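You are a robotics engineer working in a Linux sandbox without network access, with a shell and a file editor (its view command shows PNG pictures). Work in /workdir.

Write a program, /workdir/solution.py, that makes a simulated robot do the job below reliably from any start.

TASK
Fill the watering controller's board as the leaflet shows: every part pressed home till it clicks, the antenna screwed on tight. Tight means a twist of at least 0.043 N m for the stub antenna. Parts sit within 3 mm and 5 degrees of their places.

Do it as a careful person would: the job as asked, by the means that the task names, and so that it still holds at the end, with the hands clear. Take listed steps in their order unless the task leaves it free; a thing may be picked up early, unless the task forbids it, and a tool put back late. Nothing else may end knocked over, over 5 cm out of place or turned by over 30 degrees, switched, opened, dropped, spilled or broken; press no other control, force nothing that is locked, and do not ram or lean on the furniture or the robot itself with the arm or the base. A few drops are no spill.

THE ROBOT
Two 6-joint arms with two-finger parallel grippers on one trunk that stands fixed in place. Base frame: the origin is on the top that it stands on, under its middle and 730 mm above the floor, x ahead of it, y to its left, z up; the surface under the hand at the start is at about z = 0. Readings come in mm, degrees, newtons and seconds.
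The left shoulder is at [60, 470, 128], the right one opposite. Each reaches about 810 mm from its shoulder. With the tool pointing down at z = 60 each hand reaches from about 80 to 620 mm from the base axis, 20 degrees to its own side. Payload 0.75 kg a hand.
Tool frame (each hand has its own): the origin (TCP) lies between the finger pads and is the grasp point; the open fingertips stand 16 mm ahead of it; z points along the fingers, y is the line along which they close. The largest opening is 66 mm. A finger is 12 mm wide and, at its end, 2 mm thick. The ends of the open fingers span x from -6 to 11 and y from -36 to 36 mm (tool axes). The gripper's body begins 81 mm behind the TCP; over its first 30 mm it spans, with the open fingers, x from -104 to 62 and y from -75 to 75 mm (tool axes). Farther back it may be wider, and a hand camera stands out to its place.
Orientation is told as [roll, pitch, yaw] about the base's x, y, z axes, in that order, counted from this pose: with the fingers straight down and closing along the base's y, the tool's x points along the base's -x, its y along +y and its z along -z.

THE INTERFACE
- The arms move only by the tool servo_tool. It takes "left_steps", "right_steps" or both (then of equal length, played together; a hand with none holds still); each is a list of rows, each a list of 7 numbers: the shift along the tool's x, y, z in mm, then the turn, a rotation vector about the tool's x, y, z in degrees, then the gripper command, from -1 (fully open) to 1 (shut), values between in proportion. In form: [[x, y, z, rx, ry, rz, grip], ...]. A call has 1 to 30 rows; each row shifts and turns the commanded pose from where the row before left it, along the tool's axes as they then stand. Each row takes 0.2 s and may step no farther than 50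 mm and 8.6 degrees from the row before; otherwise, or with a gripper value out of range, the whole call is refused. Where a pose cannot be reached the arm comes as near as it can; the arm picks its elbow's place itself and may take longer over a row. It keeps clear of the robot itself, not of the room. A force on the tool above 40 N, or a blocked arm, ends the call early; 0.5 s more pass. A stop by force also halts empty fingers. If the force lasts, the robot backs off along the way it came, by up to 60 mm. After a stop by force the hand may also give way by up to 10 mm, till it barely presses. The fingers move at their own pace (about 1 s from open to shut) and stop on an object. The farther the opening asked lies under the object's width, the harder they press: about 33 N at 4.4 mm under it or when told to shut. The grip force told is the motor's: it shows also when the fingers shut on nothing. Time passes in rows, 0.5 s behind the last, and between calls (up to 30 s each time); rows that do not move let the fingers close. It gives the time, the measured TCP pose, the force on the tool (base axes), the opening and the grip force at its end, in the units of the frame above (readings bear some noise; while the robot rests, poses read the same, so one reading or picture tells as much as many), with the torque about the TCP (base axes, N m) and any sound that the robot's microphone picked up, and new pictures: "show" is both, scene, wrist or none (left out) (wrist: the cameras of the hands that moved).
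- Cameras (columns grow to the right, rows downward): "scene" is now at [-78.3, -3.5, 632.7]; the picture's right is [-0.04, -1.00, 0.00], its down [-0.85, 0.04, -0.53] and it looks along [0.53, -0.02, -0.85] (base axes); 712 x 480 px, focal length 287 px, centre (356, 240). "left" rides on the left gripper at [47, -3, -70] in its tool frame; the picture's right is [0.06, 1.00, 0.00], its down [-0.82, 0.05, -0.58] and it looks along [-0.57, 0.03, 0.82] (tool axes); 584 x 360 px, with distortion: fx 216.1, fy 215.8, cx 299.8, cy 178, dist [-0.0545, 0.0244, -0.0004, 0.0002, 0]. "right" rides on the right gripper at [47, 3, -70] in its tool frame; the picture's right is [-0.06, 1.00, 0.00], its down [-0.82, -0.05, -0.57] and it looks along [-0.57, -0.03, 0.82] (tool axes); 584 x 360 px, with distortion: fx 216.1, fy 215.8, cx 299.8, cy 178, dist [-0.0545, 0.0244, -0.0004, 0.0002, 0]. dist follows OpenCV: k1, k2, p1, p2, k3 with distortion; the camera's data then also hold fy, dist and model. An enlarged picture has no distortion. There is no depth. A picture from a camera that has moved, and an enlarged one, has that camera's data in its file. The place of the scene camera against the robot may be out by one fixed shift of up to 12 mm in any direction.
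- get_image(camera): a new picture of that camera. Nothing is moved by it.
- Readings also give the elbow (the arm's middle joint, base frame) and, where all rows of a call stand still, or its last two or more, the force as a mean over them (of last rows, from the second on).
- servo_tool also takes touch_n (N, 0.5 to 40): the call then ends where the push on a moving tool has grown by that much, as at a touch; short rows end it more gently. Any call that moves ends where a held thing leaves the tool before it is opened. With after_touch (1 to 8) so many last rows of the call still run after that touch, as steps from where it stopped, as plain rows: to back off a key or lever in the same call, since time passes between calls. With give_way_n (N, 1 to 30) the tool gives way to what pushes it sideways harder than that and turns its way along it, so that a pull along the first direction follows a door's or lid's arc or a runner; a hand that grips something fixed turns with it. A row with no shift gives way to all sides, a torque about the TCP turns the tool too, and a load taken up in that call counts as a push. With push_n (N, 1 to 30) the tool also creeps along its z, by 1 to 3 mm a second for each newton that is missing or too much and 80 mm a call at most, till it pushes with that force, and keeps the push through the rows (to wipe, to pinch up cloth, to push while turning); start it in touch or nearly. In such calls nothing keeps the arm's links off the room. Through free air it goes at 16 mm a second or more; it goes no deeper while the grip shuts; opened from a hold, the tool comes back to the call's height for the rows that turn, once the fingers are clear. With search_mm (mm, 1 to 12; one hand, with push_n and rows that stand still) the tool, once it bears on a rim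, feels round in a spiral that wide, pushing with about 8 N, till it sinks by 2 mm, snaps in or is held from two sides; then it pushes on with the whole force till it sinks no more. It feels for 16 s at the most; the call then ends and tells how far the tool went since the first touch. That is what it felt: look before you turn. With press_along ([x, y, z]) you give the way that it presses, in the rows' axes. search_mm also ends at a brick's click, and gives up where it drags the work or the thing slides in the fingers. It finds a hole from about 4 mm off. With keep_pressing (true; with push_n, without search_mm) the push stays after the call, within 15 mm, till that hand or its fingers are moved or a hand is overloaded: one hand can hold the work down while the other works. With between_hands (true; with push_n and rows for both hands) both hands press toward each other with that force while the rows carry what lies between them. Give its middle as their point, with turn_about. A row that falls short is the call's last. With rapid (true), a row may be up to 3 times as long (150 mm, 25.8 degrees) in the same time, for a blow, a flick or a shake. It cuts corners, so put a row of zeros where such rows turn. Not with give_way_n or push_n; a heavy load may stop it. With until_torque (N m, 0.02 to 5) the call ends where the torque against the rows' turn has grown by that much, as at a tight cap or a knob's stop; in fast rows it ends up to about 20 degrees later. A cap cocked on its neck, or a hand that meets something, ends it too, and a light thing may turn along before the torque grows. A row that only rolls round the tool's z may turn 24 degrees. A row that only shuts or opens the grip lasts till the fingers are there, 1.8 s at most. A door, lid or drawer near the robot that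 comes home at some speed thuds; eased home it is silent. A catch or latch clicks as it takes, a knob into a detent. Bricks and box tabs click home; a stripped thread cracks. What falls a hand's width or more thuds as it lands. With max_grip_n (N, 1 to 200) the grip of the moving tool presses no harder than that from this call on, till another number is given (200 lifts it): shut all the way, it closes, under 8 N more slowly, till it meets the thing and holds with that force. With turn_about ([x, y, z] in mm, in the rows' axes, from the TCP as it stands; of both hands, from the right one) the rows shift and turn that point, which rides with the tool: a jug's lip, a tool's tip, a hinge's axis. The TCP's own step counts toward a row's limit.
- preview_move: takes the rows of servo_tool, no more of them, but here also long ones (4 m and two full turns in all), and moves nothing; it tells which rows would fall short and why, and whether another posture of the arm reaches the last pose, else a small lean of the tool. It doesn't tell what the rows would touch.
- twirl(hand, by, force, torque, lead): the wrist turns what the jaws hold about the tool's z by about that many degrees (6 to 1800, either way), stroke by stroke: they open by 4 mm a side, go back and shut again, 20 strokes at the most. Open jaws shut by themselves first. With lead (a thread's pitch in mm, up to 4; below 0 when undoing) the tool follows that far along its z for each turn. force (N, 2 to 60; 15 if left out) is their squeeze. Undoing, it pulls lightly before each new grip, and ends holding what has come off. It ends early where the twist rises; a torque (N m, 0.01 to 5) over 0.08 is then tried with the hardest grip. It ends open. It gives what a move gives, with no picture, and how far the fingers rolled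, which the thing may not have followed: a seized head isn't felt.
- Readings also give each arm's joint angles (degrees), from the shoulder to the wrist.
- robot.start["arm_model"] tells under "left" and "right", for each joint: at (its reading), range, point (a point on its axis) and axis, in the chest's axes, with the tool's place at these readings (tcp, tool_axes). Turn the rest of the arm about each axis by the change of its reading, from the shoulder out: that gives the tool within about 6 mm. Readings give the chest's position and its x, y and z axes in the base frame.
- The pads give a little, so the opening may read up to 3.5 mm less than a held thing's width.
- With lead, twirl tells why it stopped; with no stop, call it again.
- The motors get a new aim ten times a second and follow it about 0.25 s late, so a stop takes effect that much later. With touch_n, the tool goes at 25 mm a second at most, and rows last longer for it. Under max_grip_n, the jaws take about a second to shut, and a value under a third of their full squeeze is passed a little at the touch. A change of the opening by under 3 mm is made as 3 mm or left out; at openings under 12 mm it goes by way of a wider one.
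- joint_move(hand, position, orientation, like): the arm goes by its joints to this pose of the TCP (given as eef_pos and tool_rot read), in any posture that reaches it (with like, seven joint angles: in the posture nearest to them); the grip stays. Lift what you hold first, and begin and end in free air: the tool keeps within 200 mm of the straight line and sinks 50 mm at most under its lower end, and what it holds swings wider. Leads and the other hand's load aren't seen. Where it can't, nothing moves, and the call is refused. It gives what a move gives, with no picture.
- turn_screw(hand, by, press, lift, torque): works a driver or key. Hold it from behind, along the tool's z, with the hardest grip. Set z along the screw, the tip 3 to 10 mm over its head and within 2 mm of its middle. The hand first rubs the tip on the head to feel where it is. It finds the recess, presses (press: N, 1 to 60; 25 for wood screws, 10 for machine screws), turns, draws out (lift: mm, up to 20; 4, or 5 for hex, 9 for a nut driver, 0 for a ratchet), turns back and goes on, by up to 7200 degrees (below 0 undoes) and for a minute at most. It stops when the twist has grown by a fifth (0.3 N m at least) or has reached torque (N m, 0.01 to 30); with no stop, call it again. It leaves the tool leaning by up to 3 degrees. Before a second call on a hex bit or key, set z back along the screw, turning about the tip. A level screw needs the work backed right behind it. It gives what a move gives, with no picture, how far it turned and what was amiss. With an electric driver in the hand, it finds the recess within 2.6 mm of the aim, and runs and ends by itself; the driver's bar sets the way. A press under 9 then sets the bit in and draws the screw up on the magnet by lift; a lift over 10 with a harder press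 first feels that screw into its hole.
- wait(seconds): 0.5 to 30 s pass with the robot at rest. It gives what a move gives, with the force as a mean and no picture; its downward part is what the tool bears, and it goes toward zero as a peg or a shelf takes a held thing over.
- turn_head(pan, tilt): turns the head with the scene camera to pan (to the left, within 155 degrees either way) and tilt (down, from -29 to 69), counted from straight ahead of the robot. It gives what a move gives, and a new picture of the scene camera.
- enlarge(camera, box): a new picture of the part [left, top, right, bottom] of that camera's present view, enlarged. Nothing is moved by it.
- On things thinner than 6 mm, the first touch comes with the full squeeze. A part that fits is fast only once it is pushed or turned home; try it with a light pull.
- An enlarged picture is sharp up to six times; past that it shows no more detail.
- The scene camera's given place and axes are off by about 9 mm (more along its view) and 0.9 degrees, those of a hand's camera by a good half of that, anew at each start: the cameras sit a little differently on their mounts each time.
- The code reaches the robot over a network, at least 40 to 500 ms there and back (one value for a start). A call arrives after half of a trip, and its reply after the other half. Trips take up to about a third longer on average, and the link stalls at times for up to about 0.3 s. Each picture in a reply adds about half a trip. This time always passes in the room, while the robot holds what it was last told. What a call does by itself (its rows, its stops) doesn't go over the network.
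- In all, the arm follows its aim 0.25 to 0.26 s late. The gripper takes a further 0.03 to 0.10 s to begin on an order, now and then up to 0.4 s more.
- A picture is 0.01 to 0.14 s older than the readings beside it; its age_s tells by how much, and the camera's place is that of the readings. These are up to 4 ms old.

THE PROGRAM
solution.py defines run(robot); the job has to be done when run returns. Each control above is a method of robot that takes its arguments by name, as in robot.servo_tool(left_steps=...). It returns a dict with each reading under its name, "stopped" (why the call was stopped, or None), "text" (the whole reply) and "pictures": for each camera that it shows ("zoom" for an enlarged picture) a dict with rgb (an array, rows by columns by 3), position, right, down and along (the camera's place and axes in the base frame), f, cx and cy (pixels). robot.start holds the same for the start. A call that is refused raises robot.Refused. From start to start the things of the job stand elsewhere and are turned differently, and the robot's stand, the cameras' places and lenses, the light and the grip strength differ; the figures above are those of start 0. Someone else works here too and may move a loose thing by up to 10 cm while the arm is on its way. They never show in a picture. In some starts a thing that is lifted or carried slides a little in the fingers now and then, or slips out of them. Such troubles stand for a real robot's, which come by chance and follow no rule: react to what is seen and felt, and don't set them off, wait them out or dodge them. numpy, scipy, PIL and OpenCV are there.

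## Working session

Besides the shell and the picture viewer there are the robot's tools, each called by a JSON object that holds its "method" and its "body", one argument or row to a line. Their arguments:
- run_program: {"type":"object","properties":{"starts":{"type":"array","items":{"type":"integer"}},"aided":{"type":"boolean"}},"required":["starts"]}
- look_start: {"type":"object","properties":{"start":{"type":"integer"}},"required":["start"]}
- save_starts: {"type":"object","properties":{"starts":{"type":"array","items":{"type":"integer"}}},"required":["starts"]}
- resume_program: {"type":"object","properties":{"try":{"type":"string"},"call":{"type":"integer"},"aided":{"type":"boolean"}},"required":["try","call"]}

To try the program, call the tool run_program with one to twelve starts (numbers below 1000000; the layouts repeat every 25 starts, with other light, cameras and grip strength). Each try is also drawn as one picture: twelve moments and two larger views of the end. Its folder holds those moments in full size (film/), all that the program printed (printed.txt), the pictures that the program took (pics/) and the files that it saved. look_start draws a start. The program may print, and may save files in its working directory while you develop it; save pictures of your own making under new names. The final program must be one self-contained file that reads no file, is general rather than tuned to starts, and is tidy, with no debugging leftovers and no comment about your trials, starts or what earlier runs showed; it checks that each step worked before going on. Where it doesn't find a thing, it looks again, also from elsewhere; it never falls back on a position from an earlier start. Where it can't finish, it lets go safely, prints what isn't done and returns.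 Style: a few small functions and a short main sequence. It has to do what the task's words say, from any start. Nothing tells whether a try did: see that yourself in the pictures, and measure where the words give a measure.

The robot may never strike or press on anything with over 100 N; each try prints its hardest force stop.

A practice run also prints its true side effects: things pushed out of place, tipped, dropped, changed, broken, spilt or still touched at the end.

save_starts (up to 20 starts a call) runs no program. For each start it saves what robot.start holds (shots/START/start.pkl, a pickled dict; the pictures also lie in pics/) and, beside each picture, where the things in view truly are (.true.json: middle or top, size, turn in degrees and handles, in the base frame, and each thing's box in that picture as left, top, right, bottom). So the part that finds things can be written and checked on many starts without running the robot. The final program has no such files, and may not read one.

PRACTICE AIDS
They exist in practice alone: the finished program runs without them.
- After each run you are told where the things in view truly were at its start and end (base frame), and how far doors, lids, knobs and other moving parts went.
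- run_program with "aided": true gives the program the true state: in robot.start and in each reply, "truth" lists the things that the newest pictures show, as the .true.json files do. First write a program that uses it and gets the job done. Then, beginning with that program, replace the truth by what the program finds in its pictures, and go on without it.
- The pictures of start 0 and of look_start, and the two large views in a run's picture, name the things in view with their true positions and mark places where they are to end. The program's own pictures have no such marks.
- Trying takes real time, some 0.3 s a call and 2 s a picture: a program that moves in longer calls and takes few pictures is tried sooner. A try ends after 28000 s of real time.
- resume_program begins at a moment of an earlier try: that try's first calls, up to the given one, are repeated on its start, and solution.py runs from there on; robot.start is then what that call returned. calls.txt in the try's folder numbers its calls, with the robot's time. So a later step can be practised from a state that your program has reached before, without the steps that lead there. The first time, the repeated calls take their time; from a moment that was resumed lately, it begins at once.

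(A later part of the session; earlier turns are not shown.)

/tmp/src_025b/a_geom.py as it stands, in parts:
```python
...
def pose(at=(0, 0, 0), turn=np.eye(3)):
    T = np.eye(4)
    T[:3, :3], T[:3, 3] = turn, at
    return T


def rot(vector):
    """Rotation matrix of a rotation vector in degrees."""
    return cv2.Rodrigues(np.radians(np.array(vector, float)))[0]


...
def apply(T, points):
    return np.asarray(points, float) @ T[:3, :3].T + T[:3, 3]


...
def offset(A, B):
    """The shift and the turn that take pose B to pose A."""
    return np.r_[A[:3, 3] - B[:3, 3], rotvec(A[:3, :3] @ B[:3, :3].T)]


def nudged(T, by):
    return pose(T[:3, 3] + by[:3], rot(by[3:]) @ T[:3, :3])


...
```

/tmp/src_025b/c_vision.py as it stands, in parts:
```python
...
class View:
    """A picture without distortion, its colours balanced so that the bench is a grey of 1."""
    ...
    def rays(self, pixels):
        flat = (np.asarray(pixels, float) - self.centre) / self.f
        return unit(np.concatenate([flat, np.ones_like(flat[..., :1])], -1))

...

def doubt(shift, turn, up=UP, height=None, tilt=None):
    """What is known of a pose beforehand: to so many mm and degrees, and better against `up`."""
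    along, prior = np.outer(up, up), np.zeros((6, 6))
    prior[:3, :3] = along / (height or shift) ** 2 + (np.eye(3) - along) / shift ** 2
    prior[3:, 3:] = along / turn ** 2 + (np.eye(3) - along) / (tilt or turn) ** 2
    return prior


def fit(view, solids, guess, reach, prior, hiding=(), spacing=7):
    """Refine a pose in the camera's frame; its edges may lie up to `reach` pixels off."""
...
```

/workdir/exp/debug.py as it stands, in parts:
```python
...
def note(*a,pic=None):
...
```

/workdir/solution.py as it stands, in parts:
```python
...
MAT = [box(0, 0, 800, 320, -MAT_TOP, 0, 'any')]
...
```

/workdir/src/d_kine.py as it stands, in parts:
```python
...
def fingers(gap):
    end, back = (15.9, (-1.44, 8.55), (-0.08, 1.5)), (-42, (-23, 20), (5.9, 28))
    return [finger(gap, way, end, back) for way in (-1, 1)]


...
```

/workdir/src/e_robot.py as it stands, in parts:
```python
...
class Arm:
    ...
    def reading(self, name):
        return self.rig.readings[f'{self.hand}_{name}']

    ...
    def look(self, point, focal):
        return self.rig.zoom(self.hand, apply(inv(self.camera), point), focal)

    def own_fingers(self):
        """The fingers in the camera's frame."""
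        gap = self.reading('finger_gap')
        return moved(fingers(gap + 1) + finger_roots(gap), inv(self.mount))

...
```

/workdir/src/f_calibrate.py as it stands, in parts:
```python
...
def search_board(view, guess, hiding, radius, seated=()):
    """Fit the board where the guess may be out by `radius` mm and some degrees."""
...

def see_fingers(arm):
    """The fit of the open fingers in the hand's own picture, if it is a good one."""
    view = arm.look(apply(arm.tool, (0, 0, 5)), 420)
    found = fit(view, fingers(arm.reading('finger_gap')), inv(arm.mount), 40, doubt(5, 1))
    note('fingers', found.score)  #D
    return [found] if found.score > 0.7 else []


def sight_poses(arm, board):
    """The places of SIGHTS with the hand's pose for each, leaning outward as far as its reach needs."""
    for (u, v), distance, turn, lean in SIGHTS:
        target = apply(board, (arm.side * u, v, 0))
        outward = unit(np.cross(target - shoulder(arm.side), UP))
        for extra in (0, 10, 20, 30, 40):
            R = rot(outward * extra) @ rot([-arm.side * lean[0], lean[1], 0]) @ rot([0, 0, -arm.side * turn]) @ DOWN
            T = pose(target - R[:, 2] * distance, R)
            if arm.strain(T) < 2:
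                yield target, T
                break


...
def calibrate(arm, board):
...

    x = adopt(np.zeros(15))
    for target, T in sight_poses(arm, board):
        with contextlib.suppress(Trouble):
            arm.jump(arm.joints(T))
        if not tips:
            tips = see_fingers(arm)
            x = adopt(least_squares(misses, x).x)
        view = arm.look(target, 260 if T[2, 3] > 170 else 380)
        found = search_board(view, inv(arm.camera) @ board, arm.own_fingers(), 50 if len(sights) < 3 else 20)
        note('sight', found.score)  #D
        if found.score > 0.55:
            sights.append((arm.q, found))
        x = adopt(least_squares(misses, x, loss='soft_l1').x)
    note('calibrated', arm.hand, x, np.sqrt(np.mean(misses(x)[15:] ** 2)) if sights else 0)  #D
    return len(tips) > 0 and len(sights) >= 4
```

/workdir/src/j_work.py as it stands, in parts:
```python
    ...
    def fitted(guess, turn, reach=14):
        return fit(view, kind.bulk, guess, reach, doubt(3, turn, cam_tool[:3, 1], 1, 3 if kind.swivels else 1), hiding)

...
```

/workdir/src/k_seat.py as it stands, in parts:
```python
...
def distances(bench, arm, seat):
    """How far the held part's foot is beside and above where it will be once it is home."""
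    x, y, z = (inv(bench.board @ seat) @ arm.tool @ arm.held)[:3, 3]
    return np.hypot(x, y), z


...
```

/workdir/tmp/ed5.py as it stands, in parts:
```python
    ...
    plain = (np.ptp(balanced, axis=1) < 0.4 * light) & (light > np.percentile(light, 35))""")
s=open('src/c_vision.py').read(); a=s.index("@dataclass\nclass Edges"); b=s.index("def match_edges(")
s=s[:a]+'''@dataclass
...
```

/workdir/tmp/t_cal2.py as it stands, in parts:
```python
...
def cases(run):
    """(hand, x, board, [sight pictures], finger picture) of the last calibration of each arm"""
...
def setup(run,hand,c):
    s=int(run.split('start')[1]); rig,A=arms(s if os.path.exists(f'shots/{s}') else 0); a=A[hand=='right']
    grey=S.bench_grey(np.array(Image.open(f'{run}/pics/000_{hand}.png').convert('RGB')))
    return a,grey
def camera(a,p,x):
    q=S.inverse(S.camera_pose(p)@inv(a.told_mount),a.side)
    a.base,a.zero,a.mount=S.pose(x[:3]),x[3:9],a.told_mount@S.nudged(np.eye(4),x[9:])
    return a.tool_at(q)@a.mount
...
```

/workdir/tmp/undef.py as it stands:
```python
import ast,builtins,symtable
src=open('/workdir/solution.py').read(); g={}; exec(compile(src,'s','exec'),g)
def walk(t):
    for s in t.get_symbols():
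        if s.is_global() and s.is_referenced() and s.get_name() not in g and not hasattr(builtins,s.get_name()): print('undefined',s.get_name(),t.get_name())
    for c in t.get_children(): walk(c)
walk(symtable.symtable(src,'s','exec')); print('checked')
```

```bash
cd /workdir; export OMP_NUM_THREADS=1; grep -n "search_board" src/*.py; cat > tmp/t_cal3.py <<'E'
import sys,itertools,os
part=int(sys.argv[1]); sys.argv=sys.argv[:1]
sys.path.insert(0,'tmp'); from t_cal2 import *
rng=np.random.default_rng(part)
def wide(v,G,hid,fars,turns=(0,)):
    ray=v.rays(v.size/2)
    return max((S.search_board(v,S.pose(ray*d,S.rot(ray*t))@G,hid,50) for d in fars for t in turns),key=lambda f:f.score)
algs={'now':lambda v,G,h:wide(v,G,h,(0,)),'3x20':lambda v,G,h:wide(v,G,h,(-20,0,20)),'5x15':lambda v,G,h:wide(v,G,h,(-30,-15,0,15,30))}
res={k:[] for k in algs}; fing={k:[] for k in ('now','45','125','175')}
grids={'now':[(0,0,0)],'45':list(itertools.product((-6,0,6),(-6,0,6),range(-16,17,8))),'125':list(itertools.product(range(-10,11,5),range(-10,11,5),range(-20,21,10))),'175':list(itertools.product(range(-10,11,5),range(-10,11,5),range(-21,22,7)))}
runs=sorted(glob.glob('runs/02[568]_start*'))[part::2]
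for run in runs:
  s,out=cases(run)
  for hand,c in out.items():
    if len(c['x'])!=15 or s==148: continue
    a,grey=setup(run,hand,c); x=c['x']; B=S.pose((*c['board'][:2],24),S.rot([0,0,-90]))
    v=S.View(pic(c['fing']),grey); M=a.told_mount@S.nudged(np.eye(4),x[9:])
    true=S.fit(v,S.fingers(66),inv(M),40,S.doubt(5,1))
    if true.score>0.75:
        for k in range(2):
            told=inv(true.pose)@S.nudged(np.eye(4),rng.normal(size=6)*1.6*np.array([3.2,3.2,6.1,.3,.3,.3]))
            for n,g in grids.items():
                f=max((S.fit(v,S.fingers(66),S.pose(d)@inv(told),40,S.doubt(5,1)) for d in g),key=lambda f:f.score)
                fing[n].append((f.score>0.7, norm(S.offset(f.pose,true.pose)[:3])))
    for i,f in enumerate(c['sights'][:3]):
        p=pic(f); v=S.View(p,grey); T=inv(camera(a,p,x))@B; hid=a.own_fingers()
        true=S.search_board(v,T,hid,20)
        if true.score<0.58: continue
        xe=x+np.r_[rng.normal(size=9)*1.5*np.array([11.4,9.4,.8,.9,.2,.3,2.5,1.4,2.1]),np.zeros(6)]
        G=inv(camera(a,p,xe))@camera(a,p,x)@true.pose
        for n,alg in algs.items():
            g=alg(v,G,hid); res[n].append((i,g.score>0.55,norm(S.offset(g.pose,true.pose)[:3])<5,g.score))
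for n,r in res.items():
    r=np.array(r,float); print(n,len(r),'ok by sight',[round(100*r[r[:,0]==i,2].mean()) for i in range(3)],'false accepted',int(((r[:,1]>0)&(r[:,2]==0)).sum()),'worst false %.2f'%r[r[:,2]==0,3].max(initial=0))
for n,r in fing.items():
    r=np.array(r,float); print('fingers',n,len(r),'ok',round(100*r[:,0].mean()),'accepted but >2mm off',int(((r[:,0]>0)&(r[:,1]>2)).sum()),'max off',r[r[:,0]>0,1].max().round(1))
E
(timeout 550 python tmp/t_cal3.py 0 > tmp/o0.txt 2>&1 &  timeout 550 python tmp/t_cal3.py 1 > tmp/o1.txt 2>&1; wait); cat tmp/o0.txt tmp/o1.txt
```

```text
src/f_calibrate.py:40:def search_board(view, guess, hiding, radius, seated=()):
src/f_calibrate.py:104:        found = search_board(view, inv(arm.camera) @ board, arm.own_fingers(), 50 if len(sights) < 3 else 20)
src/i_bench.py:56:        found = max((search_board(view, inv(camera) @ guess, [], 25, self.fitted) for guess in guesses),
src/k_seat.py:18:        seen = max(seen, search_board(view, guess, hiding, 15, bench.fitted), key=lambda f: f.score)
now 102 ok by sight [88, 68, 53] false accepted 0 worst false 0.49
3x20 102 ok by sight [100, 91, 76] false accepted 0 worst false 0.47
5x15 102 ok by sight [100, 94, 82] false accepted 0 worst false 0.47
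fingers now 68 ok 31 accepted but >2mm off 0 max off 0.1
fingers 45 68 ok 97 accepted but >2mm off 0 max off 1.1
fingers 125 68 ok 100 accepted but >2mm off 0 max off 0.4
fingers 175 68 ok 100 accepted but >2mm off 0 max off 0.4
```

```bash
cd /workdir; export OMP_NUM_THREADS=1; python - <<'E'
p='src/f_calibrate.py'; s=open(p).read()
old=s[s.index("def see_fingers(arm):"):s.index("def sight_poses")]
new='''def see_fingers(arm):
    """The fit of the open fingers in the hand's own picture, if it is a good one."""
    view, shape = arm.look(apply(arm.tool, (0, 0, 5)), 420), fingers(arm.reading('finger_gap'))
    shifts = itertools.product(range(-10, 11, 5), range(-10, 11, 5), range(-20, 21, 10))
    found = best_fit(fit(view, shape, pose(shift) @ inv(arm.mount), 40, doubt(5, 1)) for shift in shifts)
    note('fingers', found.score)  #D
    return [found] if found.score > 0.7 else []


def sight_board(arm, view, board, rough):
    """The fit of the board in a hand's picture; while the arm is known only roughly, at several distances."""
    guess, ray = inv(arm.camera) @ board, view.rays(view.size / 2)
    return best_fit(search_board(view, pose(ray * farther) @ guess, arm.own_fingers(), 50 if rough else 20)
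                    for farther in (range(-30, 31, 15) if rough else [0]))


'''
s=s.replace(old,new)
old="""        view = arm.look(target, 260 if T[2, 3] > 170 else 380)
        found = search_board(view, inv(arm.camera) @ board, arm.own_fingers(), 50 if len(sights) < 3 else 20)
"""
new="""        found = sight_board(arm, arm.look(target, 260 if T[2, 3] > 170 else 380), board, len(sights) < 3)
"""
assert old in s; s=s.replace(old,new); open(p,'w').write(s)
p='src/c_vision.py'; s=open(p).read()
old='''def doubt(shift'''
new='''def best_fit(fits):
    return max(fits, key=lambda found: found.score)


def doubt(shift'''
s=s.replace(old,new,1); open(p,'w').write(s)
E
grep -n "key=lambda f: f.score" -B1 src/*.py; W=170 tools/lg.sh 028_start151 495 580 "zzzz" | head -90
```

```text
src/g_search.py-44-    fits = [fit(view, MAT, guess, 16, doubt(30, 5, camera[2, :3], 0.5, 0.1)) for guess in guesses]
src/g_search.py:45:    return camera @ max(fits, key=lambda f: f.score).pose
--
src/i_bench.py-56-        found = max((search_board(view, inv(camera) @ guess, [], 25, self.fitted) for guess in guesses),
src/i_bench.py:57:                    key=lambda f: f.score)
--
src/j_work.py-124-
src/j_work.py:125:    seen = first = max((fitted(cam_tool @ arm.held, 0.4, reach) for reach in (6, 14)), key=lambda f: f.score)
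--
src/k_seat.py-17-    if seen.score < 0.6:
src/k_seat.py:18:        seen = max(seen, search_board(view, guess, hiding, 15, bench.fitted), key=lambda f: f.score)
497 sight knob 0.78 290.10 moved [-0.4 -0. -0.2] 1.33 tilt 0.37 drop -0.25 #109
497 plan left 86 18.29 lean 9.64 10.00 to [202.8 -107.5 31.5] 0.00 cost -0.84
500 at part [-0.9 0. -0.1]
501 gripped 17.00 18.29 [-0.6 0.2 -0.6]
503 held 0.79 [-0.4 0.2 1.2 -0.2 -0.1 0. ] gap 17.00 #110
505 held 0.77 [-0.3 -0. 0.6 -0. -0. 0. ] gap 17.00 #111
505 seat 0.85 369.74 [-0.1 -0.5 1.1 0.1 0.1 0. ] #112
507 held 0.82 [-0. 0.1 -0. -0.1 -0. 0. ] gap 17.00 #113
507 seat 0.86 365.00 [0.3 -0.1 0.2 0.1 0.1 -0.1] #114
508 step [1. 0.3 16.3]
509 step [-0.2 -0.5 11.9]
510 step [0.9 0.1 7.1]
511 wiggled [0.1 -0.1 7.3] [1.4 -3.5 -2.5]
512 wiggled [-3. -0.6 4.3] [2.6 -9.7 0.3]
512 peck [0. 0.] [-3. -0.6 4.3 -0.1 0.5 0.2] [2.6 -9.7 0.3]
513 push 10 [-3.1 -0.8 4.1] [-0.6 -1.6 -1.2]
514 push 14 [-3.1 -0.8 4. ] [-0.7 2. 1.2]
515 push 18 [-3.7 -1. 1.9] [5.6 -20.9 10.3]
515 TROUBLE the knob did not click
520 board 0.74 [271.1 -25.6 24.6]
529 gone knob [420.8 -373.3 19.4]
529 found knob [420.8 -373.3 19.4] 0.52 0.67 221.38
532 held 0.69 [-5.8 -0.1 -0.6 -0.3 -25.2 0.2] gap 16.60 #115
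532 TROUBLE the knob has turned in the fingers
537 board 0.75 [271.1 -25.6 24.6]
546 gone knob [420.8 -373.3 19.4]
546 found knob [420.8 -373.3 19.4] 0.52 0.66 218.50
548 held 0.61 [0.2 0. 2. 0.3 -0.1 0.1] gap 16.60 #116
551 put [1.1 -1.2 -0.4 0. -0.1 -0. ] [1.6 -0.4 3.6]
554 ===== knob [82. -68.] [420.8 -373.3 19.4]
554 plan right 991 18.29 lean 0.52 0.00 to [201.8 -106.5 31.5] 0.00 cost 0.33
557 sight knob 0.69 273.58 moved [1.6 0.2 -0.1] 1.90 tilt 1.19 drop -0.25 #117
557 plan right 991 18.29 lean 1.19 0.00 to [201.8 -106.5 31.5] 0.00 cost -1.66
561 at part [0.6 -0. -0.3]
562 gripped 16.60 18.29 [0.6 0.5 0.5]
564 held 0.85 [-0.2 0.1 1.2 -0.3 -0. 0. ] gap 16.60 #118
566 held 0.76 [-0.3 0. 0.5 -0.2 -0. 0. ] gap 16.60 #119
566 seat 0.82 374.00 [0.3 -0.1 0. -0.1 -0.2 -0. ] #120
568 held 0.78 [-0.1 0. 0.2 -0.1 -0. 0. ] gap 16.60 #121
568 seat 0.82 350.08 [-0. 0. -0. -0.1 -0.1 -0.1] #122
569 step [1.2 -0. 15.8]
570 step [0.2 -0.1 11.8]
571 step [-0.1 0.3 7.1]
572 wiggled [-0.8 -0.1 2.3] [1.9 4.4 2.9]
572 peck [0. 0.] [-0.8 -0.1 2.3 0.1 0.4 0. ] [1.9 4.4 2.9]
573 push 10 [-0.7 -0.4 -1.3] [2.2 5.1 9.6]
574 reply servo_tool heard: snap
574 push 14 [-0.6 0.1 -2.2] [2.4 6.8 19.1]
574 home [-0.6 0.1 -2.2 0. 0.4 0.1]
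577 ===== knob [118. -68.] [300. 260. 19.2]
577 plan left 621 18.29 lean 20.00 20.00 to [201.3 -142.5 31.5] 0.00 cost 1.59
580 sight knob 0.73 304.06 moved [-0.5 -2.9 0.1] 30.03 tilt 1.35 drop -0.25 #123
580 plan left 621 18.29 lean 18.68 20.00 to [201.3 -142.5 31.5] 0.00 cost -0.37
```

```bash
cd /workdir; sed -n '1,/^def press_home/p' src/k_seat.py
```

```text
# ---------------------------------------------------------------- seating a part

TIGHT = 0.043  # N m
# Where to try a socket, one place after the other, against where it was seen.
PECKS = [(0, 0), (0, 0), (0, 1), (0, -1), (1, 0), (-1, 0)]


def see_seat(bench, arm):
    """Fit the held part and the board in one picture and correct the arm by it; tells whether that worked."""
    view = look_ahead(arm)
    see_held(arm, view)
    hiding = arm.own_fingers() + moved(arm.part.kind.solids, inv(arm.mount) @ arm.held)
    guess = inv(arm.camera) @ bench.board
    seen = fit(view, BOARD + bench.fitted, guess, 14, doubt(3, 1), hiding)
    if seen.score < 0.6:
        seen = max(seen, search_board(view, guess, hiding, 15, bench.fitted), key=lambda f: f.score)
    note('seat', seen.score, seen.marks, offset(arm.camera @ seen.pose, bench.board), pic=(view, BOARD + bench.fitted, seen.pose, hiding))  #D
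    if seen.score < 0.5 or apart(arm.camera @ seen.pose, bench.board)[0] > 9:
        return False
    arm.local = bench.board @ inv(arm.camera @ seen.pose) @ arm.local
    return True


def distances(bench, arm, seat):
    """How far the held part's foot is beside and above where it will be once it is home."""
    x, y, z = (inv(bench.board @ seat) @ arm.tool @ arm.held)[:3, 3]
    return np.hypot(x, y), z


def over(bench, arm, seat, at):
    """The hand's pose that has the held part at this offset from its seat."""
    return bench.board @ seat @ pose(at) @ inv(arm.held)


def line_up(bench, arm, seat):
    """Bring the held part close over its socket, by sight."""
    for _ in range(3):
        go(bench, arm, over(bench, arm, seat, (0, 0, 32)))
        if see_seat(bench, arm):
            check_room(bench, arm, bench.board @ seat)
            arm.glide(over(bench, arm, seat, (0, 0, arm.part.kind.depth + 9)), 8)
            if see_seat(bench, arm):
                return
        bench.see_board()
    raise Trouble('the seat is not clear to see')


def wiggle(arm, force):
    """Press down while a sideways force goes round, so that the plug slides off its socket's bevel."""
    down = -(2 * force + 1) * UP
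    arm.push(down, *[down + force * rot([0, 0, turn])[0] for turn in range(0, 720, 60)], down)


def enter(bench, arm, seat):
    """Lower the held part into its socket; where it stays on the rim, lift it and try close by."""
    depth = arm.part.kind.depth
    for tries, peck in enumerate(PECKS):
        for above in (6, 3.5, -5):
            arm.glide(over(bench, arm, seat, (*peck, depth + above)), 3)
            note('  step', misfit(bench, arm, seat))  #D
        for force in (2, 3.5):
            aside, height = distances(bench, arm, seat)
            if height > depth - 4 and aside < 2.8:
                wiggle(arm, force)
                note('  wiggled', misfit(bench, arm, seat), arm.reading('force'))  #D
        note('peck', peck, offset(inv(bench.board @ seat) @ arm.tool @ arm.held, np.eye(4)), arm.reading('force'))  #D
        aside, height = distances(bench, arm, seat)
        if height <= depth - (2.2 if tries else 3) and aside < 3.5 or arm.rig.latched:
            return
        arm.relax()
        arm.glide(over(bench, arm, seat, (*peck, depth + 9)), 5)
        if not see_seat(bench, arm):
            break
    raise Trouble(f'the {arm.part.name} does not go into its socket')


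def press_home(bench, arm, seat):
```

```bash
cd /workdir; export OMP_NUM_THREADS=1; python - <<'E'
def sub(p,old,new):
    s=open(p).read(); assert s.count(old)==1,(p,old); open(p,'w').write(s.replace(old,new))
sub('src/g_search.py',"""    fits = [fit(view, MAT, guess, 16, doubt(30, 5, camera[2, :3], 0.5, 0.1)) for guess in guesses]
    return camera @ max(fits, key=lambda f: f.score).pose""","""    return camera @ best_fit(fit(view, MAT, guess, 16, doubt(30, 5, camera[2, :3], 0.5, 0.1)) for guess in guesses).pose""")
sub('src/i_bench.py',"""max((search_board(view, inv(camera) @ guess, [], 25, self.fitted) for guess in guesses),
                    key=lambda f: f.score)""","best_fit(search_board(view, inv(camera) @ guess, [], 25, self.fitted) for guess in guesses)")
sub('src/j_work.py',"max((fitted(cam_tool @ arm.held, 0.4, reach) for reach in (6, 14)), key=lambda f: f.score)","best_fit(fitted(cam_tool @ arm.held, 0.4, reach) for reach in (6, 14))")
sub('src/k_seat.py',"max(seen, search_board(view, guess, hiding, 15, bench.fitted), key=lambda f: f.score)","best_fit([seen, search_board(view, guess, hiding, 15, bench.fitted)])")
E
python tools/build.py final; awk 'length>120' solution.py; python tmp/undef.py | head; python tools/build.py z exp/debug.py exp/goon.py; python -c "import solution"
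```

```text
1957 lines
undefined x top
undefined z top
undefined y top
undefined s top
undefined turn top
checked
2035 lines
```

{"method": "run_program", "body": {
  "starts": [148,64,153,154,155,156,157,158,159,160,161,162]
}}

```text
start 148: the program ran to its end; ended at 1393 s after 663 calls; force stops 0; side effects: none; picture: runs/031_start148/film.png
truly, at the start (base frame, mm): carrier board middle [329.0, -65.0, 26.0], turned -90.0 degrees; valve relay middle [492.0, 88.0, 23.0], turned -148.0 degrees; terminal block middle [509.0, -21.0, 17.0], turned 32.0 degrees; valve relay middle [179.0, 203.0, 12.0], turned -145.0 degrees; terminal block middle [457.0, -285.0, 17.0], turned -138.0 degrees; valve relay middle [317.0, 339.0, 18.0], turned -131.0 degrees; terminal block middle [495.0, 12.0, 17.0], turned -122.0 degrees; valve relay middle [345.0, 128.0, 23.0], turned 136.0 degrees; terminal block middle [461.0, -110.0, 17.0], turned 40.0 degrees; power module middle [405.0, -267.0, 23.0], turned -89.0 degrees; wireless board middle [360.0, -312.0, 20.0], turned 77.0 degrees; main controller middle [191.0, 70.0, 9.0], turned -179.0 degrees; timer board middle [315.0, 236.0, 20.0], turned -62.0 degrees; soil sensor board middle [204.0, 352.0, 10.0], turned 114.0 degrees; display module middle [159.0, -84.0, 8.0], turned -120.0 degrees; alarm buzzer middle [225.0, -373.0, 21.0], turned -88.0 degrees
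truly, at the end (base frame, mm): carrier board middle [328.0, -65.0, 26.0], turned -90.0 degrees; valve relay middle [354.0, -85.0, 36.0], turned -90.0 degrees; terminal block middle [400.0, 3.0, 34.0], turned 90.0 degrees; valve relay middle [354.0, 3.0, 36.0], turned -90.0 degrees; terminal block middle [400.0, -85.0, 34.0], turned 90.0 degrees; valve relay middle [354.0, 47.0, 36.0], turned -90.0 degrees; terminal block middle [400.0, 47.0, 34.0], turned 91.0 degrees; valve relay middle [354.0, -41.0, 36.0], turned -90.0 degrees; terminal block middle [400.0, -41.0, 34.0], turned 90.0 degrees; power module middle [354.0, -129.0, 35.0], turned -90.0 degrees; wireless board middle [352.0, -173.0, 33.0], turned -90.0 degrees; main controller middle [282.0, 43.0, 33.0], turned -90.0 degrees; timer board middle [278.0, -5.0, 33.0], turned -90.0 degrees; soil sensor board middle [278.0, -48.0, 33.0], turned -90.0 degrees; display module middle [278.0, -101.0, 32.0], turned -90.0 degrees; alarm buzzer middle [301.0, -169.0, 34.0], turned -90.0 degrees
seated 19 real 2636 []

start 64: the program ran to its end; ended at 982 s after 599 calls; force stops 0; side effects: none; picture: runs/031_start64/film.png
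truly, at the start (base frame, mm): carrier board middle [328.0, -65.0, 26.0], turned -90.0 degrees; valve relay middle [497.0, 121.0, 23.0], turned -87.0 degrees; terminal block middle [451.0, -9.0, 17.0], turned 1.0 degrees; valve relay middle [329.0, 331.0, 18.0], turned 162.0 degrees; terminal block middle [509.0, -16.0, 17.0], turned 55.0 degrees; valve relay middle [301.0, 249.0, 23.0], turned -73.0 degrees; terminal block middle [424.0, 116.0, 17.0], turned 38.0 degrees; valve relay middle [468.0, 64.0, 23.0], turned -127.0 degrees; terminal block middle [378.0, -255.0, 17.0], turned 178.0 degrees; power module middle [313.0, -269.0, 23.0], turned -63.0 degrees; wireless board middle [312.0, -368.0, 20.0], turned -177.0 degrees; main controller middle [164.0, 112.0, 9.0], turned -20.0 degrees; timer board middle [159.0, 248.0, 9.0], turned -180.0 degrees; soil sensor board middle [186.0, 328.0, 10.0], turned -99.0 degrees; display module middle [168.0, -279.0, 8.0], turned -147.0 degrees; alarm buzzer middle [168.0, -146.0, 10.0], turned -99.0 degrees
truly, at the end (base frame, mm): carrier board middle [299.0, -59.0, 26.0], turned -90.0 degrees; valve relay middle [325.0, -35.0, 36.0], turned -90.0 degrees; terminal block middle [370.0, 10.0, 34.0], turned 90.0 degrees; valve relay middle [324.0, 53.0, 36.0], turned -90.0 degrees; terminal block middle [371.0, -34.0, 34.0], turned 90.0 degrees; valve relay middle [324.0, 9.0, 36.0], turned -90.0 degrees; terminal block middle [370.0, 54.0, 34.0], turned 90.0 degrees; valve relay middle [325.0, -79.0, 36.0], turned -90.0 degrees; terminal block middle [371.0, -78.0, 34.0], turned 90.0 degrees; power module middle [325.0, -123.0, 35.0], turned -90.0 degrees; wireless board middle [323.0, -167.0, 33.0], turned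 -90.0 degrees; main controller middle [252.0, 49.0, 33.0], turned -90.0 degrees; timer board middle [249.0, 1.0, 33.0], turned -90.0 degrees; soil sensor board middle [249.0, -42.0, 33.0], turned -90.0 degrees; display module middle [249.0, -95.0, 32.0], turned -90.0 degrees; alarm buzzer middle [272.0, -163.0, 34.0], turned -90.0 degrees
seated 19 real 1984 []

start 153: the program ran to its end; ended at 1064 s after 593 calls; force stops 0; side effects: none; picture: runs/031_start153/film.png
truly, at the start (base frame, mm): carrier board middle [279.0, -15.0, 26.0], turned -90.0 degrees; valve relay middle [303.0, 177.0, 23.0], turned -95.0 degrees; terminal block middle [447.0, 16.0, 17.0], turned 136.0 degrees; valve relay middle [174.0, 241.0, 23.0], turned -27.0 degrees; terminal block middle [460.0, -21.0, 17.0], turned 136.0 degrees; valve relay middle [265.0, 300.0, 23.0], turned 32.0 degrees; terminal block middle [391.0, 195.0, 17.0], turned -9.0 degrees; valve relay middle [446.0, 150.0, 23.0], turned 20.0 degrees; terminal block middle [469.0, -97.0, 17.0], turned 35.0 degrees; power module middle [320.0, -220.0, 23.0], turned 38.0 degrees; wireless board middle [115.0, -219.0, 9.0], turned -136.0 degrees; main controller middle [118.0, 63.0, 9.0], turned 12.0 degrees; timer board middle [137.0, 326.0, 9.0], turned -13.0 degrees; soil sensor board middle [262.0, 373.0, 21.0], turned 60.0 degrees; display module middle [110.0, -299.0, 8.0], turned 20.0 degrees; alarm buzzer middle [269.0, -347.0, 21.0], turned -18.0 degrees
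truly, at the end (base frame, mm): carrier board middle [278.0, -15.0, 26.0], turned -90.0 degrees; valve relay middle [304.0, 9.0, 36.0], turned -90.0 degrees; terminal block middle [350.0, 53.0, 34.0], turned 90.0 degrees; valve relay middle [304.0, 53.0, 36.0], turned -90.0 degrees; terminal block middle [350.0, 9.0, 34.0], turned 90.0 degrees; valve relay middle [304.0, 97.0, 36.0], turned -89.0 degrees; terminal block middle [350.0, 97.0, 34.0], turned 90.0 degrees; valve relay middle [304.0, -35.0, 36.0], turned -91.0 degrees; terminal block middle [350.0, -35.0, 34.0], turned 90.0 degrees; power module middle [304.0, -79.0, 35.0], turned -90.0 degrees; wireless board middle [302.0, -123.0, 33.0], turned -90.0 degrees; main controller middle [232.0, 93.0, 33.0], turned -90.0 degrees; timer board middle [228.0, 45.0, 33.0], turned -90.0 degrees; soil sensor board middle [228.0, 2.0, 33.0], turned -90.0 degrees; display module middle [228.0, -51.0, 32.0], turned -90.0 degrees; alarm buzzer middle [251.0, -119.0, 34.0], turned -90.0 degrees
seated 19 real 2132 ['193:fuse:the fuse is not where it was seen']

start 154: the program ran to its end; ended at 1056 s after 581 calls; force stops 0; side effects: none; picture: runs/031_start154/film.png
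truly, at the start (base frame, mm): carrier board middle [278.0, -15.0, 26.0], turned -90.0 degrees; valve relay middle [456.0, 137.0, 23.0], turned 174.0 degrees; terminal block middle [446.0, -27.0, 17.0], turned -170.0 degrees; valve relay middle [218.0, 211.0, 23.0], turned 135.0 degrees; terminal block middle [468.0, 17.0, 17.0], turned 178.0 degrees; valve relay middle [135.0, 252.0, 12.0], turned 17.0 degrees; terminal block middle [424.0, 15.0, 17.0], turned -130.0 degrees; valve relay middle [401.0, 170.0, 23.0], turned 154.0 degrees; terminal block middle [398.0, -232.0, 17.0], turned -19.0 degrees; power module middle [450.0, -116.0, 23.0], turned 147.0 degrees; wireless board middle [132.0, -304.0, 10.0], turned 78.0 degrees; main controller middle [121.0, 145.0, 9.0], turned -128.0 degrees; timer board middle [284.0, 372.0, 20.0], turned -28.0 degrees; soil sensor board middle [205.0, 342.0, 21.0], turned 170.0 degrees; display module middle [229.0, -241.0, 19.0], turned 82.0 degrees; alarm buzzer middle [288.0, -344.0, 21.0], turned -107.0 degrees
truly, at the end (base frame, mm): carrier board middle [278.0, -15.0, 26.0], turned -90.0 degrees; valve relay middle [304.0, -35.0, 36.0], turned -90.0 degrees; terminal block middle [350.0, 9.0, 34.0], turned 90.0 degrees; valve relay middle [304.0, 53.0, 36.0], turned -90.0 degrees; terminal block middle [350.0, 97.0, 34.0], turned 91.0 degrees; valve relay middle [304.0, 97.0, 36.0], turned -90.0 degrees; terminal block middle [350.0, 53.0, 34.0], turned 90.0 degrees; valve relay middle [304.0, 9.0, 36.0], turned -90.0 degrees; terminal block middle [350.0, -35.0, 34.0], turned 90.0 degrees; power module middle [304.0, -79.0, 35.0], turned -90.0 degrees; wireless board middle [302.0, -123.0, 33.0], turned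 -90.0 degrees; main controller middle [232.0, 93.0, 33.0], turned -90.0 degrees; timer board middle [228.0, 45.0, 33.0], turned -90.0 degrees; soil sensor board middle [228.0, 2.0, 33.0], turned -90.0 degrees; display module middle [228.0, -51.0, 32.0], turned -90.0 degrees; alarm buzzer middle [251.0, -119.0, 34.0], turned -90.0 degrees
seated 19 real 2392 []

start 155: the program ran to its end; ended at 1182 s after 678 calls; force stops 0; side effects: none; picture: runs/031_start155/film.png
truly, at the start (base frame, mm): carrier board middle [329.0, -65.0, 26.0], turned -90.0 degrees; valve relay middle [409.0, 116.0, 23.0], turned -50.0 degrees; terminal block middle [497.0, 36.0, 17.0], turned -178.0 degrees; valve relay middle [324.0, 189.0, 23.0], turned -97.0 degrees; terminal block middle [488.0, -3.0, 17.0], turned -135.0 degrees; valve relay middle [271.0, 138.0, 23.0], turned -82.0 degrees; terminal block middle [519.0, -174.0, 17.0], turned -171.0 degrees; valve relay middle [475.0, 127.0, 23.0], turned 153.0 degrees; terminal block middle [449.0, -130.0, 17.0], turned 99.0 degrees; power module middle [368.0, -277.0, 23.0], turned -28.0 degrees; wireless board middle [358.0, -347.0, 20.0], turned -159.0 degrees; main controller middle [156.0, 15.0, 9.0], turned -96.0 degrees; timer board middle [210.0, 190.0, 15.0], turned 54.0 degrees; soil sensor board middle [343.0, 353.0, 10.0], turned -73.0 degrees; display module middle [167.0, -327.0, 8.0], turned -8.0 degrees; alarm buzzer middle [189.0, -271.0, 9.0], turned -27.0 degrees
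truly, at the end (base frame, mm): carrier board middle [328.0, -65.0, 26.0], turned -90.0 degrees; valve relay middle [354.0, -41.0, 36.0], turned -90.0 degrees; terminal block middle [400.0, 47.0, 34.0], turned 90.0 degrees; valve relay middle [354.0, -85.0, 36.0], turned -90.0 degrees; terminal block middle [400.0, 3.0, 34.0], turned 90.0 degrees; valve relay middle [354.0, 47.0, 36.0], turned -91.0 degrees; terminal block middle [400.0, -85.0, 34.0], turned 90.0 degrees; valve relay middle [354.0, 3.0, 36.0], turned -90.0 degrees; terminal block middle [400.0, -41.0, 34.0], turned 90.0 degrees; power module middle [354.0, -129.0, 35.0], turned -90.0 degrees; wireless board middle [352.0, -173.0, 33.0], turned -90.0 degrees; main controller middle [282.0, 43.0, 33.0], turned -90.0 degrees; timer board middle [278.0, -5.0, 33.0], turned -90.0 degrees; soil sensor board middle [278.0, -48.0, 33.0], turned -90.0 degrees; display module middle [278.0, -101.0, 32.0], turned -90.0 degrees; alarm buzzer middle [301.0, -169.0, 34.0], turned -91.0 degrees
seated 19 real 2264 ['260:relay:the relay is not where it was seen']

start 156: the program ran to its end; ended at 1297 s after 641 calls; force stops 0; side effects: none; picture: runs/031_start156/film.png
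truly, at the start (base frame, mm): carrier board middle [329.0, -15.0, 26.0], turned -90.0 degrees; valve relay middle [353.0, 177.0, 23.0], turned -95.0 degrees; terminal block middle [508.0, 135.0, 17.0], turned 93.0 degrees; valve relay middle [197.0, 362.0, 18.0], turned 109.0 degrees; terminal block middle [516.0, 193.0, 17.0], turned 23.0 degrees; valve relay middle [267.0, 241.0, 23.0], turned 52.0 degrees; terminal block middle [473.0, -132.0, 17.0], turned 128.0 degrees; valve relay middle [458.0, 198.0, 23.0], turned 53.0 degrees; terminal block middle [471.0, 47.0, 17.0], turned -163.0 degrees; power module middle [334.0, -210.0, 23.0], turned -88.0 degrees; wireless board middle [344.0, -343.0, 20.0], turned 170.0 degrees; main controller middle [268.0, 180.0, 20.0], turned -89.0 degrees; timer board middle [196.0, 271.0, 15.0], turned -86.0 degrees; soil sensor board middle [347.0, 374.0, 21.0], turned -90.0 degrees; display module middle [240.0, -335.0, 19.0], turned 86.0 degrees; alarm buzzer middle [312.0, -278.0, 21.0], turned 175.0 degrees
truly, at the end (base frame, mm): carrier board middle [300.0, -26.0, 26.0], turned -91.0 degrees; valve relay middle [326.0, -46.0, 36.0], turned -91.0 degrees; terminal block middle [373.0, 41.0, 34.0], turned 89.0 degrees; valve relay middle [327.0, 86.0, 36.0], turned -91.0 degrees; terminal block middle [373.0, 85.0, 34.0], turned 89.0 degrees; valve relay middle [327.0, 42.0, 36.0], turned -91.0 degrees; terminal block middle [372.0, -47.0, 34.0], turned 89.0 degrees; valve relay middle [326.0, -2.0, 36.0], turned -91.0 degrees; terminal block middle [372.0, -3.0, 34.0], turned 89.0 degrees; power module middle [325.0, -90.0, 35.0], turned -91.0 degrees; wireless board middle [323.0, -134.0, 33.0], turned -91.0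 degrees; main controller middle [255.0, 83.0, 33.0], turned -91.0 degrees; timer board middle [251.0, 35.0, 33.0], turned -91.0 degrees; soil sensor board middle [250.0, -8.0, 33.0], turned -91.0 degrees; display module middle [250.0, -61.0, 32.0], turned -91.0 degrees; alarm buzzer middle [272.0, -129.0, 34.0], turned -90.0 degrees
seated 19 real 2390 ['231:fuse:the fuse did not click']

start 157: the program ran to its end; ended at 1132 s after 615 calls; force stops 0; side effects: none; picture: runs/031_start157/film.png
truly, at the start (base frame, mm): carrier board middle [278.0, -15.0, 26.0], turned -90.0 degrees; valve relay middle [284.0, 166.0, 23.0], turned -175.0 degrees; terminal block middle [351.0, 160.0, 17.0], turned -121.0 degrees; valve relay middle [306.0, 264.0, 23.0], turned 76.0 degrees; terminal block middle [413.0, -239.0, 17.0], turned 13.0 degrees; valve relay middle [263.0, 374.0, 23.0], turned -68.0 degrees; terminal block middle [414.0, -137.0, 17.0], turned -114.0 degrees; valve relay middle [452.0, 14.0, 23.0], turned 55.0 degrees; terminal block middle [438.0, 166.0, 17.0], turned -153.0 degrees; power module middle [266.0, -225.0, 23.0], turned -125.0 degrees; wireless board middle [128.0, -112.0, 9.0], turned 6.0 degrees; main controller middle [204.0, 178.0, 20.0], turned 73.0 degrees; timer board middle [130.0, 257.0, 9.0], turned -150.0 degrees; soil sensor board middle [133.0, 359.0, 10.0], turned 21.0 degrees; display module middle [113.0, -310.0, 8.0], turned 178.0 degrees; alarm buzzer middle [303.0, -333.0, 21.0], turned -38.0 degrees
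truly, at the end (base frame, mm): carrier board middle [278.0, -15.0, 26.0], turned -90.0 degrees; valve relay middle [304.0, 9.0, 36.0], turned -90.0 degrees; terminal block middle [350.0, 53.0, 34.0], turned 90.0 degrees; valve relay middle [304.0, 53.0, 36.0], turned -90.0 degrees; terminal block middle [350.0, -35.0, 34.0], turned 90.0 degrees; valve relay middle [304.0, 97.0, 36.0], turned -90.0 degrees; terminal block middle [350.0, 9.0, 34.0], turned 89.0 degrees; valve relay middle [304.0, -35.0, 36.0], turned -90.0 degrees; terminal block middle [350.0, 97.0, 34.0], turned 90.0 degrees; power module middle [304.0, -79.0, 35.0], turned -90.0 degrees; wireless board middle [302.0, -123.0, 33.0], turned -90.0 degrees; main controller middle [232.0, 93.0, 33.0], turned -90.0 degrees; timer board middle [228.0, 45.0, 33.0], turned -90.0 degrees; soil sensor board middle [228.0, 2.0, 33.0], turned -90.0 degrees; display module middle [228.0, -51.0, 32.0], turned -90.0 degrees; alarm buzzer middle [251.0, -119.0, 34.0], turned -90.0 degrees
seated 19 real 2245 []

start 158: the program ran to its end; ended at 1319 s after 666 calls; force stops 0; side effects: none; picture: runs/031_start158/film.png
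truly, at the start (base frame, mm): carrier board middle [279.0, -15.0, 26.0], turned -90.0 degrees; valve relay middle [393.0, 167.0, 23.0], turned 104.0 degrees; terminal block middle [408.0, -81.0, 17.0], turned 173.0 degrees; valve relay middle [155.0, 222.0, 18.0], turned 105.0 degrees; terminal block middle [466.0, -178.0, 17.0], turned 4.0 degrees; valve relay middle [295.0, 215.0, 23.0], turned -52.0 degrees; terminal block middle [401.0, 111.0, 17.0], turned 64.0 degrees; valve relay middle [456.0, 200.0, 23.0], turned 156.0 degrees; terminal block middle [436.0, -136.0, 17.0], turned -45.0 degrees; power module middle [284.0, -210.0, 23.0], turned -88.0 degrees; wireless board middle [301.0, -305.0, 20.0], turned 117.0 degrees; main controller middle [127.0, 96.0, 10.0], turned -70.0 degrees; timer board middle [299.0, 351.0, 20.0], turned 81.0 degrees; soil sensor board middle [122.0, 270.0, 10.0], turned 95.0 degrees; display module middle [135.0, 37.0, 9.0], turned 32.0 degrees; alarm buzzer middle [107.0, -178.0, 10.0], turned -16.0 degrees
truly, at the end (base frame, mm): carrier board middle [278.0, -15.0, 26.0], turned -90.0 degrees; valve relay middle [304.0, -35.0, 36.0], turned -90.0 degrees; terminal block middle [350.0, 54.0, 34.0], turned 90.0 degrees; valve relay middle [304.0, 97.0, 36.0], turned -90.0 degrees; terminal block middle [350.0, -34.0, 34.0], turned 91.0 degrees; valve relay middle [304.0, 53.0, 36.0], turned -90.0 degrees; terminal block middle [350.0, 98.0, 34.0], turned 91.0 degrees; valve relay middle [304.0, 9.0, 36.0], turned -90.0 degrees; terminal block middle [350.0, 10.0, 34.0], turned 90.0 degrees; power module middle [304.0, -79.0, 35.0], turned -90.0 degrees; wireless board middle [302.0, -123.0, 33.0], turned -90.0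 degrees; main controller middle [232.0, 93.0, 33.0], turned -90.0 degrees; timer board middle [228.0, 45.0, 33.0], turned -89.0 degrees; soil sensor board middle [228.0, 2.0, 33.0], turned -90.0 degrees; display module middle [228.0, -51.0, 32.0], turned -90.0 degrees; alarm buzzer middle [251.0, -119.0, 34.0], turned -90.0 degrees
seated 19 real 2428 ['443:displ:stopped in row 10 (right hand): the held thing left the tool', '525:knob:the knob is not where it was seen', '537:knob:the knob is not where it was seen']

start 159: the program ran to its end; ended at 1055 s after 622 calls; force stops 0; side effects: none; picture: runs/031_start159/film.png
truly, at the start (base frame, mm): carrier board middle [328.0, -65.0, 26.0], turned -90.0 degrees; valve relay middle [354.0, 127.0, 23.0], turned -95.0 degrees; terminal block middle [369.0, -241.0, 17.0], turned 15.0 degrees; valve relay middle [335.0, 379.0, 12.0], turned 67.0 degrees; terminal block middle [463.0, -17.0, 17.0], turned 126.0 degrees; valve relay middle [291.0, 163.0, 23.0], turned -96.0 degrees; terminal block middle [510.0, -66.0, 17.0], turned 146.0 degrees; valve relay middle [446.0, 150.0, 23.0], turned 103.0 degrees; terminal block middle [503.0, -11.0, 17.0], turned -151.0 degrees; power module middle [491.0, -273.0, 23.0], turned -172.0 degrees; wireless board middle [316.0, -332.0, 20.0], turned -93.0 degrees; main controller middle [171.0, 39.0, 9.0], turned -107.0 degrees; timer board middle [196.0, 338.0, 10.0], turned -28.0 degrees; soil sensor board middle [236.0, 190.0, 21.0], turned -5.0 degrees; display module middle [167.0, -51.0, 8.0], turned -138.0 degrees; alarm buzzer middle [158.0, -291.0, 10.0], turned -30.0 degrees
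truly, at the end (base frame, mm): carrier board middle [328.0, -66.0, 26.0], turned -90.0 degrees; valve relay middle [354.0, -86.0, 36.0], turned -90.0 degrees; terminal block middle [400.0, -86.0, 34.0], turned 90.0 degrees; valve relay middle [354.0, 46.0, 36.0], turned -90.0 degrees; terminal block middle [400.0, 2.0, 34.0], turned 90.0 degrees; valve relay middle [354.0, 2.0, 36.0], turned -91.0 degrees; terminal block middle [400.0, -42.0, 34.0], turned 90.0 degrees; valve relay middle [354.0, -42.0, 36.0], turned -90.0 degrees; terminal block middle [400.0, 46.0, 34.0], turned 90.0 degrees; power module middle [354.0, -130.0, 35.0], turned -90.0 degrees; wireless board middle [352.0, -174.0, 33.0], turned -90.0 degrees; main controller middle [282.0, 43.0, 33.0], turned -90.0 degrees; timer board middle [278.0, -5.0, 33.0], turned -90.0 degrees; soil sensor board middle [278.0, -48.0, 33.0], turned -90.0 degrees; display module middle [278.0, -101.0, 32.0], turned -90.0 degrees; alarm buzzer middle [301.0, -169.0, 34.0], turned -90.0 degrees
seated 19 real 2097 []

start 160: the program ran to its end; ended at 1139 s after 678 calls; force stops 0; side effects: none; picture: runs/031_start160/film.png
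truly, at the start (base frame, mm): carrier board middle [328.0, 35.0, 26.0], turned -90.0 degrees; valve relay middle [343.0, 223.0, 23.0], turned -36.0 degrees; terminal block middle [465.0, 60.0, 17.0], turned 35.0 degrees; valve relay middle [268.0, 375.0, 23.0], turned 3.0 degrees; terminal block middle [453.0, -119.0, 17.0], turned 82.0 degrees; valve relay middle [181.0, 386.0, 12.0], turned 140.0 degrees; terminal block middle [454.0, 182.0, 17.0], turned -140.0 degrees; valve relay middle [473.0, 251.0, 23.0], turned 22.0 degrees; terminal block middle [490.0, -110.0, 17.0], turned -130.0 degrees; power module middle [484.0, -182.0, 23.0], turned -103.0 degrees; wireless board middle [192.0, -111.0, 9.0], turned -3.0 degrees; main controller middle [195.0, 187.0, 10.0], turned 0.0 degrees; timer board middle [356.0, 431.0, 15.0], turned 165.0 degrees; soil sensor board middle [178.0, 335.0, 10.0], turned -103.0 degrees; display module middle [169.0, -25.0, 8.0], turned 4.0 degrees; alarm buzzer middle [375.0, -195.0, 21.0], turned 69.0 degrees
truly, at the end (base frame, mm): carrier board middle [328.0, 35.0, 26.0], turned -90.0 degrees; valve relay middle [354.0, 15.0, 36.0], turned -90.0 degrees; terminal block middle [400.0, 103.0, 34.0], turned 90.0 degrees; valve relay middle [354.0, 103.0, 36.0], turned -90.0 degrees; terminal block middle [400.0, 15.0, 34.0], turned 90.0 degrees; valve relay middle [354.0, 147.0, 36.0], turned -90.0 degrees; terminal block middle [400.0, 147.0, 34.0], turned 90.0 degrees; valve relay middle [354.0, 59.0, 36.0], turned -90.0 degrees; terminal block middle [400.0, 59.0, 34.0], turned 90.0 degrees; power module middle [354.0, -29.0, 35.0], turned -90.0 degrees; wireless board middle [352.0, -73.0, 33.0], turned -90.0 degrees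; main controller middle [282.0, 143.0, 33.0], turned -90.0 degrees; timer board middle [278.0, 95.0, 33.0], turned -90.0 degrees; soil sensor board middle [278.0, 52.0, 33.0], turned -90.0 degrees; display module middle [278.0, -1.0, 32.0], turned -90.0 degrees; alarm buzzer middle [301.0, -69.0, 34.0], turned -90.0 degrees
seated 19 real 2221 []

start 161: the program ran to its end; ended at 995 s after 592 calls; force stops 0; side effects: none; picture: runs/031_start161/film.png
truly, at the start (base frame, mm): carrier board middle [279.0, -15.0, 26.0], turned -90.0 degrees; valve relay middle [303.0, 177.0, 23.0], turned -95.0 degrees; terminal block middle [464.0, -73.0, 17.0], turned -36.0 degrees; valve relay middle [212.0, 322.0, 23.0], turned -173.0 degrees; terminal block middle [420.0, -113.0, 17.0], turned 29.0 degrees; valve relay middle [302.0, 348.0, 23.0], turned 113.0 degrees; terminal block middle [465.0, 129.0, 17.0], turned 16.0 degrees; valve relay middle [381.0, 177.0, 23.0], turned -87.0 degrees; terminal block middle [337.0, -197.0, 17.0], turned -135.0 degrees; power module middle [284.0, -210.0, 23.0], turned -88.0 degrees; wireless board middle [119.0, 4.0, 9.0], turned 68.0 degrees; main controller middle [122.0, 151.0, 9.0], turned -129.0 degrees; timer board middle [227.0, 187.0, 20.0], turned -85.0 degrees; soil sensor board middle [152.0, 355.0, 15.0], turned -38.0 degrees; display module middle [119.0, -137.0, 8.0], turned 50.0 degrees; alarm buzzer middle [280.0, -315.0, 21.0], turned -112.0 degrees
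truly, at the end (base frame, mm): carrier board middle [278.0, -16.0, 26.0], turned -90.0 degrees; valve relay middle [304.0, 8.0, 36.0], turned -90.0 degrees; terminal block middle [350.0, 52.0, 34.0], turned 89.0 degrees; valve relay middle [304.0, 52.0, 36.0], turned -91.0 degrees; terminal block middle [350.0, 8.0, 34.0], turned 90.0 degrees; valve relay middle [304.0, 96.0, 36.0], turned -90.0 degrees; terminal block middle [350.0, 96.0, 34.0], turned 90.0 degrees; valve relay middle [304.0, -36.0, 36.0], turned -90.0 degrees; terminal block middle [350.0, -36.0, 34.0], turned 90.0 degrees; power module middle [304.0, -80.0, 35.0], turned -90.0 degrees; wireless board middle [302.0, -124.0, 33.0], turned -90.0 degrees; main controller middle [232.0, 93.0, 33.0], turned -90.0 degrees; timer board middle [228.0, 45.0, 33.0], turned -90.0 degrees; soil sensor board middle [228.0, 2.0, 33.0], turned -90.0 degrees; display module middle [228.0, -51.0, 32.0], turned -90.0 degrees; alarm buzzer middle [251.0, -119.0, 34.0], turned -90.0 degrees
seated 19 real 2100 []

start 162: the program ran to its end; ended at 1265 s after 649 calls; force stops 0; side effects: none; picture: runs/031_start162/film.png
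truly, at the start (base frame, mm): carrier board middle [318.0, -16.0, 26.0], turned -91.0 degrees; valve relay middle [346.0, 175.0, 23.0], turned -96.0 degrees; terminal block middle [395.0, -209.0, 17.0], turned 119.0 degrees; valve relay middle [321.0, 264.0, 23.0], turned 178.0 degrees; terminal block middle [510.0, -97.0, 17.0], turned 77.0 degrees; valve relay middle [306.0, 330.0, 23.0], turned 14.0 degrees; terminal block middle [476.0, -226.0, 17.0], turned -159.0 degrees; valve relay middle [420.0, 206.0, 23.0], turned -165.0 degrees; terminal block middle [477.0, 195.0, 17.0], turned -122.0 degrees; power module middle [489.0, -162.0, 23.0], turned -172.0 degrees; wireless board middle [155.0, -178.0, 9.0], turned -64.0 degrees; main controller middle [261.0, 179.0, 20.0], turned -90.0 degrees; timer board middle [186.0, 274.0, 10.0], turned -2.0 degrees; soil sensor board middle [241.0, 355.0, 21.0], turned -114.0 degrees; display module middle [240.0, -265.0, 19.0], turned -99.0 degrees; alarm buzzer middle [212.0, -348.0, 21.0], turned 108.0 degrees
truly, at the end (base frame, mm): carrier board middle [318.0, -17.0, 26.0], turned -91.0 degrees; valve relay middle [344.0, -37.0, 36.0], turned -91.0 degrees; terminal block middle [390.0, 6.0, 34.0], turned 89.0 degrees; valve relay middle [345.0, 51.0, 36.0], turned -91.0 degrees; terminal block middle [391.0, 50.0, 34.0], turned 89.0 degrees; valve relay middle [345.0, 95.0, 36.0], turned -91.0 degrees; terminal block middle [390.0, -38.0, 34.0], turned 89.0 degrees; valve relay middle [344.0, 7.0, 36.0], turned -91.0 degrees; terminal block middle [391.0, 94.0, 34.0], turned 89.0 degrees; power module middle [343.0, -81.0, 35.0], turned -91.0 degrees; wireless board middle [340.0, -125.0, 33.0], turned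 -91.0 degrees; main controller middle [273.0, 92.0, 33.0], turned -91.0 degrees; timer board middle [269.0, 44.0, 33.0], turned -91.0 degrees; soil sensor board middle [268.0, 1.0, 33.0], turned -91.0 degrees; display module middle [267.0, -52.0, 32.0], turned -91.0 degrees; alarm buzzer middle [289.0, -121.0, 34.0], turned -90.0 degrees
seated 19 real 2559 ['329:wirel:the wireless board is not where it was seen']
```

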